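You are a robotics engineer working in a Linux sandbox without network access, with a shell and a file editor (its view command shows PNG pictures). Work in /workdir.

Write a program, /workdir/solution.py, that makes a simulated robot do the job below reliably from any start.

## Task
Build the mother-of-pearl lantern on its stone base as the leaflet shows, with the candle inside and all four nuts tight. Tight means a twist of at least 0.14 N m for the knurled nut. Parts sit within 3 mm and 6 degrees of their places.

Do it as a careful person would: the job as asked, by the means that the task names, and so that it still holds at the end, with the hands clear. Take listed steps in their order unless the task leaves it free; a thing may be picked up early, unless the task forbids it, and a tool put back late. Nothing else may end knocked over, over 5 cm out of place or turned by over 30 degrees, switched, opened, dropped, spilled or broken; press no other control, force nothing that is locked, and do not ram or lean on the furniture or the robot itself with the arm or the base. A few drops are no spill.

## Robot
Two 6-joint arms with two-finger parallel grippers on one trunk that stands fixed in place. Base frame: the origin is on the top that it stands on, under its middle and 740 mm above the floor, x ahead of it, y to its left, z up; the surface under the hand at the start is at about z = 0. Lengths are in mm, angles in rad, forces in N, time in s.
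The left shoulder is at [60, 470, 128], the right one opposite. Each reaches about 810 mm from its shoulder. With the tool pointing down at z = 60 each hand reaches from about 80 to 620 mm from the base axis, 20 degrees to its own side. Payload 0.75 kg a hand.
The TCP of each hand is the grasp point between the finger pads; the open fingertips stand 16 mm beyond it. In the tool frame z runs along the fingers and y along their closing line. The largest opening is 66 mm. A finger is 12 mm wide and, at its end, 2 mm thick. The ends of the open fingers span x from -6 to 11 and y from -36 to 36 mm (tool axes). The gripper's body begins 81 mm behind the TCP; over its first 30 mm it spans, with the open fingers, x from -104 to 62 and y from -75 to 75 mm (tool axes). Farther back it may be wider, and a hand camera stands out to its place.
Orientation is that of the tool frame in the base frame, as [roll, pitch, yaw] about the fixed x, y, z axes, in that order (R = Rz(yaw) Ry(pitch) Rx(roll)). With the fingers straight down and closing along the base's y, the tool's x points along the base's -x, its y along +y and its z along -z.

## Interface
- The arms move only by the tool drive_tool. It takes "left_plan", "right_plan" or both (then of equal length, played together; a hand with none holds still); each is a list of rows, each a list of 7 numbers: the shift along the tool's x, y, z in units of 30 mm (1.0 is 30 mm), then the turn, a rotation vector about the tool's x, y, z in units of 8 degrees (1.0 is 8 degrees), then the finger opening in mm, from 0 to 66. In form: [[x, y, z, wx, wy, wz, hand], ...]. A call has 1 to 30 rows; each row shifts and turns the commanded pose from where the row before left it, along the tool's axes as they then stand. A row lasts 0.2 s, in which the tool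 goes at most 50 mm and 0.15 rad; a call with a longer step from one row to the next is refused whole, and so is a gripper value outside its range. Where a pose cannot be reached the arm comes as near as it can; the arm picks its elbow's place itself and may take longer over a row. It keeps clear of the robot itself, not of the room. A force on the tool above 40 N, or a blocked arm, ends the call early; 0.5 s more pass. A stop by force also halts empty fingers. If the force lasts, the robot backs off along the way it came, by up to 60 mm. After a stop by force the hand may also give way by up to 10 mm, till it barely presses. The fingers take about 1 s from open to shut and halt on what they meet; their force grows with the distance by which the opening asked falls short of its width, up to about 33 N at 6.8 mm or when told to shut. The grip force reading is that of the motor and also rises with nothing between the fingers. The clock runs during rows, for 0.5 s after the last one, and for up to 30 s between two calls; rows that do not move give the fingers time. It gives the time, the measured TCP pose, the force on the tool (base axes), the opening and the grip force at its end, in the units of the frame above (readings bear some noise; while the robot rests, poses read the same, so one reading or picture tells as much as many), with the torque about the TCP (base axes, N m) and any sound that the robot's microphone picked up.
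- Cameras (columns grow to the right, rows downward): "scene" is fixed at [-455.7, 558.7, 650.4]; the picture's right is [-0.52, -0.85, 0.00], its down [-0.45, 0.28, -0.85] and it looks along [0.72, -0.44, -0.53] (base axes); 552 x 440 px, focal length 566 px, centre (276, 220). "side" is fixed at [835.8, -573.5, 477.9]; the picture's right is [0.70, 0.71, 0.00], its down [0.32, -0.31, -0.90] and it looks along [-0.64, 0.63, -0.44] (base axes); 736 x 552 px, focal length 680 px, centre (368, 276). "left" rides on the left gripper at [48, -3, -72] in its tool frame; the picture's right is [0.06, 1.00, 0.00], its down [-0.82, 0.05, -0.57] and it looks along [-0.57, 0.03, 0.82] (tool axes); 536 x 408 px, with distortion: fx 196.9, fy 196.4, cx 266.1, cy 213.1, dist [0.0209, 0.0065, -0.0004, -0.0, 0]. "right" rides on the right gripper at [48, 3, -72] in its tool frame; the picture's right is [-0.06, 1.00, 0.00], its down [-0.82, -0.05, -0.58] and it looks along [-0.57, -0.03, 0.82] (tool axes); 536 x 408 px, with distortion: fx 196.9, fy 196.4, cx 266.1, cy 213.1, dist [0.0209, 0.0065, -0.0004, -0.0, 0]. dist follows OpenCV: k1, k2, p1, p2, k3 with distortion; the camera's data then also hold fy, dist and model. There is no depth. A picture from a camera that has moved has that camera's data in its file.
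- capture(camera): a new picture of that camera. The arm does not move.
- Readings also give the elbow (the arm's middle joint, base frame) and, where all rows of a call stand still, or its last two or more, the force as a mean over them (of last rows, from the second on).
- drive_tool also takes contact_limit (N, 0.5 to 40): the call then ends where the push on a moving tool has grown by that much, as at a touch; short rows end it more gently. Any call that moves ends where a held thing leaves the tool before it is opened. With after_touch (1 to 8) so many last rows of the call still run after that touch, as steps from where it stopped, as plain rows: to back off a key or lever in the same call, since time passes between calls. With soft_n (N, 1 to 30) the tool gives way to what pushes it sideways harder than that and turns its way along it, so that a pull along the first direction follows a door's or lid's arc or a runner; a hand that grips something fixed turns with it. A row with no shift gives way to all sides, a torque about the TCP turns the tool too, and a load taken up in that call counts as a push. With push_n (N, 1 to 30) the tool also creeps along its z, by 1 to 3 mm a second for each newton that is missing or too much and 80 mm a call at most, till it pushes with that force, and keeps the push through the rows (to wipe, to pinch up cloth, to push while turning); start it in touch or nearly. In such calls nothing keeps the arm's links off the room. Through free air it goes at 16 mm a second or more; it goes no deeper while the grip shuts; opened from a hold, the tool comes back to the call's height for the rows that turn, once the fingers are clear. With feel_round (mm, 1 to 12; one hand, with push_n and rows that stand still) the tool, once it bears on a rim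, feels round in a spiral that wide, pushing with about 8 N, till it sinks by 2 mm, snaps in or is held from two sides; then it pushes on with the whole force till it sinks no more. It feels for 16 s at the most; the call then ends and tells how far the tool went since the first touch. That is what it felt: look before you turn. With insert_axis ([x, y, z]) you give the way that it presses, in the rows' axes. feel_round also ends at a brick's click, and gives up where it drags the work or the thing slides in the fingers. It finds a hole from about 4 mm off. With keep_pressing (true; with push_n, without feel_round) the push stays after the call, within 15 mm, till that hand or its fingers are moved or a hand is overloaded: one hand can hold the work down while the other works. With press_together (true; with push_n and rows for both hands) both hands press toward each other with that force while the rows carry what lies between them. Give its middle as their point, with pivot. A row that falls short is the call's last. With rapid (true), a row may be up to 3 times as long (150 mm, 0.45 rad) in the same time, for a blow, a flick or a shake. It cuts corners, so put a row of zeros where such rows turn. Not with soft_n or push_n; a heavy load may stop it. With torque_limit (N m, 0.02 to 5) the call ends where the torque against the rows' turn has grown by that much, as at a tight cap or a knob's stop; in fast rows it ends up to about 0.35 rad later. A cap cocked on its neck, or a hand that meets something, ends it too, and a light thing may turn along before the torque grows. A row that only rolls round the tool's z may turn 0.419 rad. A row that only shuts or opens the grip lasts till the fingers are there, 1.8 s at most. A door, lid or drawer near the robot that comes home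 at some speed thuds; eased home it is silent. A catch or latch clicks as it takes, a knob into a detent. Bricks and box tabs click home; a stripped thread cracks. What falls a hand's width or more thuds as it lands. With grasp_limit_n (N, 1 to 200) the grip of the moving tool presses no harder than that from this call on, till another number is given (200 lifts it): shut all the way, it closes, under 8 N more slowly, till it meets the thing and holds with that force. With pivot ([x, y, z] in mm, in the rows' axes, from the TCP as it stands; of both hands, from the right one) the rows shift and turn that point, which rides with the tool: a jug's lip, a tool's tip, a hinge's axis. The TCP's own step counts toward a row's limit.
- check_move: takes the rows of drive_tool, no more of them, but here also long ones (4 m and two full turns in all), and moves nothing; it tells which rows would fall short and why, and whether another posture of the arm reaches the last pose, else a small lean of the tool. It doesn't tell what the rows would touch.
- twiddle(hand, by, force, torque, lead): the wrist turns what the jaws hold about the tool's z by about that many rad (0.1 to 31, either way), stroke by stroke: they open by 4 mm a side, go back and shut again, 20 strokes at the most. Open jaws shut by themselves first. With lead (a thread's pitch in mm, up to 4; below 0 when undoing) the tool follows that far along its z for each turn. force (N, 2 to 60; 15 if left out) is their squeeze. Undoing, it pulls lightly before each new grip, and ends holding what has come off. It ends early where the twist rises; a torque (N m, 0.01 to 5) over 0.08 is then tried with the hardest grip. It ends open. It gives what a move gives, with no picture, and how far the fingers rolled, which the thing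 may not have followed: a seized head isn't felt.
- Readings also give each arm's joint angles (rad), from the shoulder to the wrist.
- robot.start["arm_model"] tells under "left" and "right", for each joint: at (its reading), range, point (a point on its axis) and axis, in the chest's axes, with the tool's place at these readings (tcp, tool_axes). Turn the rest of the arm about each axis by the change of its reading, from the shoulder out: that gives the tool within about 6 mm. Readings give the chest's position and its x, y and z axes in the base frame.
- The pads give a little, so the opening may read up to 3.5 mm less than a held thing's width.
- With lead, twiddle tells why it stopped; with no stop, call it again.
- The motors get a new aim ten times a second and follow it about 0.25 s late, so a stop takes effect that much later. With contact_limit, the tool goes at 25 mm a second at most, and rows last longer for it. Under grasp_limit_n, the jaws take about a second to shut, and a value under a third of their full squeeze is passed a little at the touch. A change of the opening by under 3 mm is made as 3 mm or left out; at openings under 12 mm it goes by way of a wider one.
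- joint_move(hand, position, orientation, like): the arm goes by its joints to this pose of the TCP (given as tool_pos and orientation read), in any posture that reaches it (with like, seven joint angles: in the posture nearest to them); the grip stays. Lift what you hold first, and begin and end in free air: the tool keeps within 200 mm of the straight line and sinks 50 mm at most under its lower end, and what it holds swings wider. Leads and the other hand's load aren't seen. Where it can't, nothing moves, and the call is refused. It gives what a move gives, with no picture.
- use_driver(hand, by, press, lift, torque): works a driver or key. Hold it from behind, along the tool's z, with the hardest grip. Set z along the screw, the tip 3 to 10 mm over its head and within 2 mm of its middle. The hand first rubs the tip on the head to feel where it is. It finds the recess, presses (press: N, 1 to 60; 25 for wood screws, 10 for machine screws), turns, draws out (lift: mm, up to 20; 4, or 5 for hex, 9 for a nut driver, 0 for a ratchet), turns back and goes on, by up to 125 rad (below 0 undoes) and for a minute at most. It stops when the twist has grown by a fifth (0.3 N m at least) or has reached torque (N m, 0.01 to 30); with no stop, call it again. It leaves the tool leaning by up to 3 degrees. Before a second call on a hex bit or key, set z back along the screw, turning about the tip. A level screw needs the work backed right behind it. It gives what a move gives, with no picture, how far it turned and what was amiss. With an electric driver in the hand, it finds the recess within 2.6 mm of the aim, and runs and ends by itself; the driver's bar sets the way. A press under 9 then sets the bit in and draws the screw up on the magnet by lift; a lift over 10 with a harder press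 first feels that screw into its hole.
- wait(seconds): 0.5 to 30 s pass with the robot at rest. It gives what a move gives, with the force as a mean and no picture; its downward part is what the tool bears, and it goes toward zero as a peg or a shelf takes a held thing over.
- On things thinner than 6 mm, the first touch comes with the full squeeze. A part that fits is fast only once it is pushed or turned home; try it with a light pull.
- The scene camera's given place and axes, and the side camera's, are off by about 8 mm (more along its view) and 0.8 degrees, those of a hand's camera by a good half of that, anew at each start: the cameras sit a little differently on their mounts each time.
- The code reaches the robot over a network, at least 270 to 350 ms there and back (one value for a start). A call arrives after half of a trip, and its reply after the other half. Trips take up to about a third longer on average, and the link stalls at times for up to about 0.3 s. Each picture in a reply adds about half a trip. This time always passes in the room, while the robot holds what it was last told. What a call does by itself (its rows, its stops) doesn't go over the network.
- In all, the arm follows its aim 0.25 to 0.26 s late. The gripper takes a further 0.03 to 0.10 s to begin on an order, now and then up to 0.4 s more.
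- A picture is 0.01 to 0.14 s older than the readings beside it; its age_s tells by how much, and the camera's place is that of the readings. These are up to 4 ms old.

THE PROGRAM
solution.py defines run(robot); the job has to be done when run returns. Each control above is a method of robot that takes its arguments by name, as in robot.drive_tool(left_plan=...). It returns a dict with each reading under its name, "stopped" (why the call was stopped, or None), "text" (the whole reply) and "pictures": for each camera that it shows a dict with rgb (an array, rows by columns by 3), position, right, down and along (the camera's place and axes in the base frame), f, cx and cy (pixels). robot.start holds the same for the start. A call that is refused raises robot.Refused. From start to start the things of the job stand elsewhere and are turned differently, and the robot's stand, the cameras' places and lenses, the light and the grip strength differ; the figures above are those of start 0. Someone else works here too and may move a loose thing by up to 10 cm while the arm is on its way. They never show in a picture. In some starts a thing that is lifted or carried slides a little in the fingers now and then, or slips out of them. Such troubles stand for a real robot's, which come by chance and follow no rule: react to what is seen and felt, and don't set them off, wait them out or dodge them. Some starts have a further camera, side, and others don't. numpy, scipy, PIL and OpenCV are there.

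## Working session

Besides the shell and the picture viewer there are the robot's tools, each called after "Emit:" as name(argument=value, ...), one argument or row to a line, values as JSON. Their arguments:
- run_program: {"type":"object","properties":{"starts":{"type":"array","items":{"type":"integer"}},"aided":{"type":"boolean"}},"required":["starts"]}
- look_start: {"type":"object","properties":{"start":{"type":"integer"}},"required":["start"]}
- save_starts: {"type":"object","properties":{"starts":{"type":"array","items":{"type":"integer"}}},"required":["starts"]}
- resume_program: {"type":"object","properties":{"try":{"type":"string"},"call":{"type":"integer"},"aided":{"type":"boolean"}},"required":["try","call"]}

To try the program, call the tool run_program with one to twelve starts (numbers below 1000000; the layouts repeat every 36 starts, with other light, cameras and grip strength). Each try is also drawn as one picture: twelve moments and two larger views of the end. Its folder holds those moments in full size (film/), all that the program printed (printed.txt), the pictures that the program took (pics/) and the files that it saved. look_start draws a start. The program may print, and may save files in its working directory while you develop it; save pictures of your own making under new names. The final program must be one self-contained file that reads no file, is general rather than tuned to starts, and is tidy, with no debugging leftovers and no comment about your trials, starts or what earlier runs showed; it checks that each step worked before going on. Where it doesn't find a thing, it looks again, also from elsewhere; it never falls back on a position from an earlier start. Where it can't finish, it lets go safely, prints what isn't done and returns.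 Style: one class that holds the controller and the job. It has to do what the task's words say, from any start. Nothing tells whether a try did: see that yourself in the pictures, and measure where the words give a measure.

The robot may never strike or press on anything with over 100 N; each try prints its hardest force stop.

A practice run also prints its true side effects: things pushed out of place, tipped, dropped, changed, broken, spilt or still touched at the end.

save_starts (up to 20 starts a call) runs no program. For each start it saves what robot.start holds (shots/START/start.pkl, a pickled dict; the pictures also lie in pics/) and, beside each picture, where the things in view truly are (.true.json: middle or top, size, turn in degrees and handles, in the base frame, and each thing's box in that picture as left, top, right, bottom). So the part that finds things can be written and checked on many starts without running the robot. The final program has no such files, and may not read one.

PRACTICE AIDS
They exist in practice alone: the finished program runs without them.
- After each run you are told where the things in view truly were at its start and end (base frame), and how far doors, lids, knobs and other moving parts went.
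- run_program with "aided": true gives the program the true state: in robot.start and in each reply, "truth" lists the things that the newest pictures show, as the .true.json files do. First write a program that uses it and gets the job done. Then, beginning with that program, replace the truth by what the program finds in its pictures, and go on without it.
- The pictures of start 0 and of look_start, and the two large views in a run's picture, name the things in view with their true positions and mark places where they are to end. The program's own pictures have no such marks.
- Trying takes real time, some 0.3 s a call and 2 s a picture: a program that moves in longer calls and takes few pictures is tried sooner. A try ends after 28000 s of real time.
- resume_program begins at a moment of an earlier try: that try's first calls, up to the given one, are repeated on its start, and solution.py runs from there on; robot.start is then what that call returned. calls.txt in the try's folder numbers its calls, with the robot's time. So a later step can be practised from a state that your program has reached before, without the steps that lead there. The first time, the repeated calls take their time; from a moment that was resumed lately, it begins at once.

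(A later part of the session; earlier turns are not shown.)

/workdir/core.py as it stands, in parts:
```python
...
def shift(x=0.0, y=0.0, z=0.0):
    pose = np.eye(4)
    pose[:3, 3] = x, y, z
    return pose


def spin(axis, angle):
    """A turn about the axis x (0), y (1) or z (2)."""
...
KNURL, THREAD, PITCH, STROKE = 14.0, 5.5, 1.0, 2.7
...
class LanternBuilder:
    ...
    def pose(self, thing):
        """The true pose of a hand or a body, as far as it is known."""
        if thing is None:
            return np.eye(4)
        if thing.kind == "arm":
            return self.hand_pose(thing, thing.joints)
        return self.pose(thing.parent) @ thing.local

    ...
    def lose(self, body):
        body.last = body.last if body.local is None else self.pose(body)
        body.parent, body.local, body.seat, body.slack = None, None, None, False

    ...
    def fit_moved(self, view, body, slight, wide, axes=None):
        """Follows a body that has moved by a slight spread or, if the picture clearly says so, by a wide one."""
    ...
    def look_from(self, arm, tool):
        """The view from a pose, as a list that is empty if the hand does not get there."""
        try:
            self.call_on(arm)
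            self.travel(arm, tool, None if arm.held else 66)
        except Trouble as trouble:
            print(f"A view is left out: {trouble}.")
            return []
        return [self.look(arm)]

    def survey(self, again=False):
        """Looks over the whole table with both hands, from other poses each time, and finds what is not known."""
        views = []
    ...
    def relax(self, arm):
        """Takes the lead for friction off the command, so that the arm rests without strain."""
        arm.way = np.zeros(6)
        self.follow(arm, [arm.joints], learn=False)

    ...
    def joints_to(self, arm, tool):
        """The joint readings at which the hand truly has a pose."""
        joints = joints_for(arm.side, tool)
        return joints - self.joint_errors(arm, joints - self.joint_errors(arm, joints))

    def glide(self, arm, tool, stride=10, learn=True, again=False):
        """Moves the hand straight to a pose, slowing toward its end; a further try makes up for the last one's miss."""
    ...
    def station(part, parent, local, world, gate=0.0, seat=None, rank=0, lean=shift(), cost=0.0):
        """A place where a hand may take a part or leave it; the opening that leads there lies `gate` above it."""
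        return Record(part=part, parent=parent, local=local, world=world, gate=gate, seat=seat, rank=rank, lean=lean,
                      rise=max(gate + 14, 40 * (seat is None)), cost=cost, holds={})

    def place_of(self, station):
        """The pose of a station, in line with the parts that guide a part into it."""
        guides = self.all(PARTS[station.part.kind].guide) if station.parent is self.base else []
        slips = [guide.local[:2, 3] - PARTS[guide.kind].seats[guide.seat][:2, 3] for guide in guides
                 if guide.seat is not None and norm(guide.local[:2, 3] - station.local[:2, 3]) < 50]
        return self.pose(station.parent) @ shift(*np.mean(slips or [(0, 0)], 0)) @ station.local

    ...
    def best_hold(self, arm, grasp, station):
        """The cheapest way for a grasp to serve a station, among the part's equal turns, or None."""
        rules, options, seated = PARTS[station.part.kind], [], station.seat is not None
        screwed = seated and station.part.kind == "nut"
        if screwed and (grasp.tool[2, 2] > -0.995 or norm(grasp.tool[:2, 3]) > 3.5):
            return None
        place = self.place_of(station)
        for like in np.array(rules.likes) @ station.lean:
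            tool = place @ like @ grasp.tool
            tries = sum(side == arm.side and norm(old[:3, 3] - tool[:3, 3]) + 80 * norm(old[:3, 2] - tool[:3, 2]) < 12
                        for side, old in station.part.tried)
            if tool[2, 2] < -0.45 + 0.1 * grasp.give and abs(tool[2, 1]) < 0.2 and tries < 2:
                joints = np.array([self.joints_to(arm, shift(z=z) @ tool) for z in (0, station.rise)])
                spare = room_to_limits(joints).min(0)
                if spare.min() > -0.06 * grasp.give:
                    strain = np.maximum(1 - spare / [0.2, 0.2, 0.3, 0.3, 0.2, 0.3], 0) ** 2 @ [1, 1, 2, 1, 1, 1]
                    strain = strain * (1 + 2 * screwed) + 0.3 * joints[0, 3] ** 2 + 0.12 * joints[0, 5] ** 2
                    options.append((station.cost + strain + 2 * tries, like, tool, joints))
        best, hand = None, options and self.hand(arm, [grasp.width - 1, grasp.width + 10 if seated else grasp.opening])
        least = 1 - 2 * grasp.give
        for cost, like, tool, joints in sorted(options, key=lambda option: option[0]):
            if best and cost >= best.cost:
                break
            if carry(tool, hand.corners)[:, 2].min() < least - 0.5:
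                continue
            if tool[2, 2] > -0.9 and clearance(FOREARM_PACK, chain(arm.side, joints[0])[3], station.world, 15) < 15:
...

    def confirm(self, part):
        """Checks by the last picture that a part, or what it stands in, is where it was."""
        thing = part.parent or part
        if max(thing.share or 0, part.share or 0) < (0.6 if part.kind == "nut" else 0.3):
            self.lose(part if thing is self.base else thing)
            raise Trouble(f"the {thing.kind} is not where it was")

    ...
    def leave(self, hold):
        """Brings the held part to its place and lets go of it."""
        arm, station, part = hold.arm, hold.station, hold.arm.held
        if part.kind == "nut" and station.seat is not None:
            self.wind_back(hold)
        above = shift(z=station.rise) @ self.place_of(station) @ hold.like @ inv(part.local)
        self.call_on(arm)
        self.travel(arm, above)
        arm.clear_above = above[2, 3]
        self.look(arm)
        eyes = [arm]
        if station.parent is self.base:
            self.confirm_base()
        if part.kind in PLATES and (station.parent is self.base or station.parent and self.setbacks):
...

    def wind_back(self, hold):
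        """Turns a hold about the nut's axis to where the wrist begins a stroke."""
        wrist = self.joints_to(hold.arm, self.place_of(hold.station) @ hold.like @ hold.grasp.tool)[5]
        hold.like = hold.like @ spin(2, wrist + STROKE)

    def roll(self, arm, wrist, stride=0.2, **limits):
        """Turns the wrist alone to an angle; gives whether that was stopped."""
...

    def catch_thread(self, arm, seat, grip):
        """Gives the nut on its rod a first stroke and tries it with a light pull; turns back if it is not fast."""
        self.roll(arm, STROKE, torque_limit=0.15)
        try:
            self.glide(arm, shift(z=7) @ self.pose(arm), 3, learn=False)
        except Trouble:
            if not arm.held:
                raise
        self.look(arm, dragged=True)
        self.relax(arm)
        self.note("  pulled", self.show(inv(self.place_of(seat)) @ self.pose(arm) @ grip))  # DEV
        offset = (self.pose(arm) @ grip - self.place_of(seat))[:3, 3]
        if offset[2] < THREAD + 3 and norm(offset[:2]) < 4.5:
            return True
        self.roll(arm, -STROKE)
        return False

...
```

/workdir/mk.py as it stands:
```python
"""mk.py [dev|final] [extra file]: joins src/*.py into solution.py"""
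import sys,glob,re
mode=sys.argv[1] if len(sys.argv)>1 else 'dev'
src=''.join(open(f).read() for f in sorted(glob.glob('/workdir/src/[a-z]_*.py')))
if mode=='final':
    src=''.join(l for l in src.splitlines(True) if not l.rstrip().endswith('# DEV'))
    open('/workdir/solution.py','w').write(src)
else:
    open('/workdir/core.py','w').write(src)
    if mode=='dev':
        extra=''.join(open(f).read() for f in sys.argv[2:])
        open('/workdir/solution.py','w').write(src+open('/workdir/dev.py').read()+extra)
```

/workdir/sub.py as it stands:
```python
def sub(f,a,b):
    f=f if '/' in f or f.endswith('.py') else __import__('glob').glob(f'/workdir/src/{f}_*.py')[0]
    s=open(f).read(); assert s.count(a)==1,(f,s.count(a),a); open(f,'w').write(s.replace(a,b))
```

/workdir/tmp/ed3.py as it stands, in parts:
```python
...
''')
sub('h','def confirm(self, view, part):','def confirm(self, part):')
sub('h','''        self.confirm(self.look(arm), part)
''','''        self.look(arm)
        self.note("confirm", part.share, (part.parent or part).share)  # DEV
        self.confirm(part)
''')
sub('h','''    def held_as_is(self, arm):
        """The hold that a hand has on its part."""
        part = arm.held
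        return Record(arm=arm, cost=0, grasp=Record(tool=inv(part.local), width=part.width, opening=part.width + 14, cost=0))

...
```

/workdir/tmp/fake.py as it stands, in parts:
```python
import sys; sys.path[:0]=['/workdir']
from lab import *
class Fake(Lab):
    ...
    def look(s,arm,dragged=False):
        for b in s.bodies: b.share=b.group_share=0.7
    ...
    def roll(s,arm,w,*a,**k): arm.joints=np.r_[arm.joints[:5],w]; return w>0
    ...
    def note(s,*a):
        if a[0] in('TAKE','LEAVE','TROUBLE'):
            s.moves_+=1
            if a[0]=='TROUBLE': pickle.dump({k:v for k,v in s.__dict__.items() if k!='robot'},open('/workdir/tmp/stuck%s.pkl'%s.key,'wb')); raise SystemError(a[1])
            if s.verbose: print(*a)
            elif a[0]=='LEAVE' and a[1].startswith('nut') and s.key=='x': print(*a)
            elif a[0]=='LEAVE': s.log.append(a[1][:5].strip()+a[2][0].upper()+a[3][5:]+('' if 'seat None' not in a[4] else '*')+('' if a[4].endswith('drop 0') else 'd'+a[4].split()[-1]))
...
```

```bash
cd /workdir && cat > tmp/ed.py <<'EOF'
import sys; sys.path.insert(0,'/workdir')
from sub import sub
sub('g','''        for like in np.array(rules.likes) @ station.lean:
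            tool =''','''        for like in np.array(rules.likes) @ station.lean:
            if screwed:  # the wrist is wound back to where a stroke begins
                like = like @ spin(2, self.joints_to(arm, place @ like @ grasp.tool)[5] + STROKE)
            tool =''')
sub('g','''                    strain = strain * (1 + 2 * screwed) + 0.3 * joints[0, 3] ** 2 + 0.12 * joints[0, 5] ** 2
''','''                    strain = 0.3 * joints[0, 3] ** 2 + (3 * strain if screwed else strain + 0.12 * joints[0, 5] ** 2)
''')
sub('h','''        if part.kind == "nut" and station.seat is not None:
            self.wind_back(hold)
''','')
sub('h','''    def wind_back(self, hold):
        """Turns a hold about the nut's axis to where the wrist begins a stroke."""
        wrist = self.joints_to(hold.arm, self.place_of(hold.station) @ hold.like @ hold.grasp.tool)[5]
        hold.like = hold.like @ spin(2, wrist + STROKE)

''','')
sub('h','''        self.wind_back(hold)
''','')
sub('h','''    def catch_thread(self, arm, seat, grip):
        """Gives the nut on its rod a first stroke and tries it with a light pull; turns back if it is not fast."""
        self.roll(arm, STROKE, torque_limit=0.15)
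        try:
            self.glide(arm, shift(z=7) @ self.pose(arm), 3, learn=False)
        except Trouble:
            if not arm.held:
                raise
        self.look(arm, dragged=True)
        self.relax(arm)
''','''    def resists_pull(self, arm):
        """Pulls the held part up a little; gives whether that takes more force than the arm's friction would."""
        start = self.pose(arm)
        for height in (3.5, 7):
            try:
                self.glide(arm, shift(z=height) @ start, 3, learn=False)
            except Trouble:
                if not arm.held:
                    raise
                break
            self.note("  pull", height, self.reading[arm.side + "_ft_force"], "rise %.1f" % (self.pose(arm) - start)[2, 3])  # DEV
            if -self.reading[arm.side + "_ft_force"][2] > 18:
                return True
        return False

    def catch_thread(self, arm, seat, grip):
        """Gives the nut on its rod a first stroke and tries it with a light pull; turns back if it is not fast."""
        self.roll(arm, STROKE, torque_limit=0.15)
        resisted = self.resists_pull(arm)
        self.look(arm, dragged=True)
        self.relax(arm)
''')
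sub('h','''        if offset[2] < THREAD + 3 and norm(offset[:2]) < 4.5:''','''        if (resisted or offset[2] < THREAD + 3) and norm(offset[:2]) < 4.5:''')
sub('h','''    def confirm(self, part):
        """Checks by the last picture that a part, or what it stands in, is where it was."""
        thing = part.parent or part
        if max(thing.share or 0, part.share or 0) < (0.6 if part.kind == "nut" else 0.3):
            self.lose(part if thing is self.base else thing)
''','''    def confirm(self, view, part):
        """Checks by a new view that a part, or what it stands in, is where it was; a loose one may be a little off."""
        thing, least = part.parent or part, 0.6 if part.kind == "nut" else 0.3
        if thing is part and (part.share or 0) < least:
            self.fit_moved(view, part, [1, 1, 0, 0, 0, 1], [5, 5, 0, 0, 0, 3])
            self.note("second chance", part.share)  # DEV
            least += 0.15
        if max(thing.share or 0, part.share or 0) < least:
            self.lose(part if thing is self.base else thing)
''')
sub('h','''        self.look(arm)
        self.note("confirm", part.share, (part.parent or part).share)  # DEV
        self.confirm(part)
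''','''        self.confirm(self.look(arm), part)
        self.note("confirm", part.share, (part.parent or part).share)  # DEV
''')
EOF
python tmp/ed.py && python mk.py core && cat tmp/fake.py | head -80
```

```text
import sys; sys.path[:0]=['/workdir']
from lab import *
class Fake(Lab):
    def follow(s,arm,path,opening=None,learn=True):
        arm.joints=path[-1]; arm.opening=arm.opening if opening is None else opening; s.rows+=len(path)
    def set_grip(s,arm,o): arm.opening=o or s.width; s.reading={arm.side+'_finger_force':0}
    def look(s,arm,dragged=False):
        for b in s.bodies: b.share=b.group_share=0.7
    def restate(s,arm): pass
    def catch_thread(s,arm,seat,grip): arm.joints=np.r_[arm.joints[:5],2.7]; return True
    def roll(s,arm,w,*a,**k): arm.joints=np.r_[arm.joints[:5],w]; return w>0
    def firm_up(s,arm):
        for n in s.all("nut"):
            if n.slack: n.local=PARTS["nut"].seats[n.seat]
        return 0.3
    def take(s,h): s.width=h.grasp.width; super().take(h)
    def note(s,*a):
        if a[0] in('TAKE','LEAVE','TROUBLE'):
            s.moves_+=1
            if a[0]=='TROUBLE': pickle.dump({k:v for k,v in s.__dict__.items() if k!='robot'},open('/workdir/tmp/stuck%s.pkl'%s.key,'wb')); raise SystemError(a[1])
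            if s.verbose: print(*a)
            elif a[0]=='LEAVE' and a[1].startswith('nut') and s.key=='x': print(*a)
            elif a[0]=='LEAVE': s.log.append(a[1][:5].strip()+a[2][0].upper()+a[3][5:]+('' if 'seat None' not in a[4] else '*')+('' if a[4].endswith('drop 0') else 'd'+a[4].split()[-1]))
def sim(lay,verbose,key):
    L=Fake(start_of(0)); L.key=key; L.verbose=verbose; L.rows=L.moves_=0; L.log=[]
    for b in L.bodies:
        if b.name in lay: b.local=lay[b.name]
    for a in L.arms.values(): a.joints=joints_for(a.side,outward_pose(a.side,*PARKED))
    t=time.time(); L.middle,L.middle_doubt=L.base.local[1,3],0
    try: L.make_room(); L.build(); r='ok'
    except (RuntimeError,SystemError) as e: r=str(e)
    return '%s moves %d rows %d %.0fs\n   '%(r,L.moves_,L.rows,time.time()-t)+' '.join(L.log)
if __name__=='__main__':
    lays=pickle.load(open('/workdir/tmp/layouts.pkl','rb'))
    for k,lay in lays.items():
        if len(sys.argv)==1 or k.split('start')[1] in sys.argv[1:]: print(k,lay['base 1'][:2,3].round(),sim(lay,len(sys.argv)==2,k.split('start')[1]),flush=True)
```

```bash
cd /workdir && (timeout 550 python tmp/fuzz.py r0 r1 r2 r3 r4 r5 r6 r7 r8 r9 r10 r11 r12 r13 r14 r15 r16 r17 > tmp/f1.txt 2>&1 &  timeout 550 python tmp/fuzz.py r18 r19 r20 r21 r22 r23 r24 r25 r26 r27 r28 r29 r30 r31 r32 r33 r34 r35 > tmp/f2.txt 2>&1; wait); cut -c1-60 tmp/f1.txt tmp/f2.txt
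```

```text
r0 [332.  -1.] ok moves 46 rows 3142 52s |   nut 4R0* cup 1L
r1 [ 331. -100.] ok moves 54 rows 3614 60s |   nut 1R0* nut 
r2 [283. -52.] ok moves 44 rows 2994 42s |   cup 1L0 candlL-
r3 [ 333. -100.] ok moves 52 rows 3398 51s |   cup 1L0* cup 
r4 [342. -99.] ok moves 54 rows 3597 60s |   nut 2R0* cup 1L
r5 [328.  -1.] ok moves 48 rows 3199 43s |   nut 4L0* cup 1L
r6 [282. -50.] ok moves 48 rows 3297 56s |   nut 1L-12* cup 
r7 [ 331. -100.] ok moves 52 rows 3564 49s |   cup 1L0* cup 
r8 [337.  -2.] ok moves 50 rows 3271 50s |   nut 3R0* cup 1L
r9 [325. -49.] ok moves 52 rows 3728 66s |   nut 3R0* nut 4L
r18 [332.  98.] ok moves 50 rows 3251 48s |   nut 1L-0* cup 
r19 [331. -99.] ok moves 52 rows 3510 58s |   cup 1L0* cup 1
r20 [329.   1.] ok moves 46 rows 3116 46s |   nut 2R24* cup 
r21 [336.  -1.] ok moves 50 rows 3318 52s |   nut 1R-24* nut
r22 [332. -52.] ok moves 52 rows 3546 63s |   nut 2L0* nut 4
r23 [330.   1.] ok moves 50 rows 3228 62s |   nut 3R0* nut 4
r24 [332.   1.] ok moves 48 rows 3227 50s |   nut 4L24* cup 
r25 [336. -96.] ok moves 50 rows 3318 47s |   cup 1L0* cup 1
r26 [ 332. -100.] ok moves 54 rows 3728 61s |   nut 2R-24* c
```

```bash
cd /workdir && (nohup python tmp/fuzz.py r10 r11 r12 r13 r14 r15 r16 r17 r27 r28 r29 r30 r31 r32 r33 r34 r35 > tmp/f3.txt 2>&1 &) ; python mk.py dev && cp -r src tmp/src_036
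```

```text
(no output)
```

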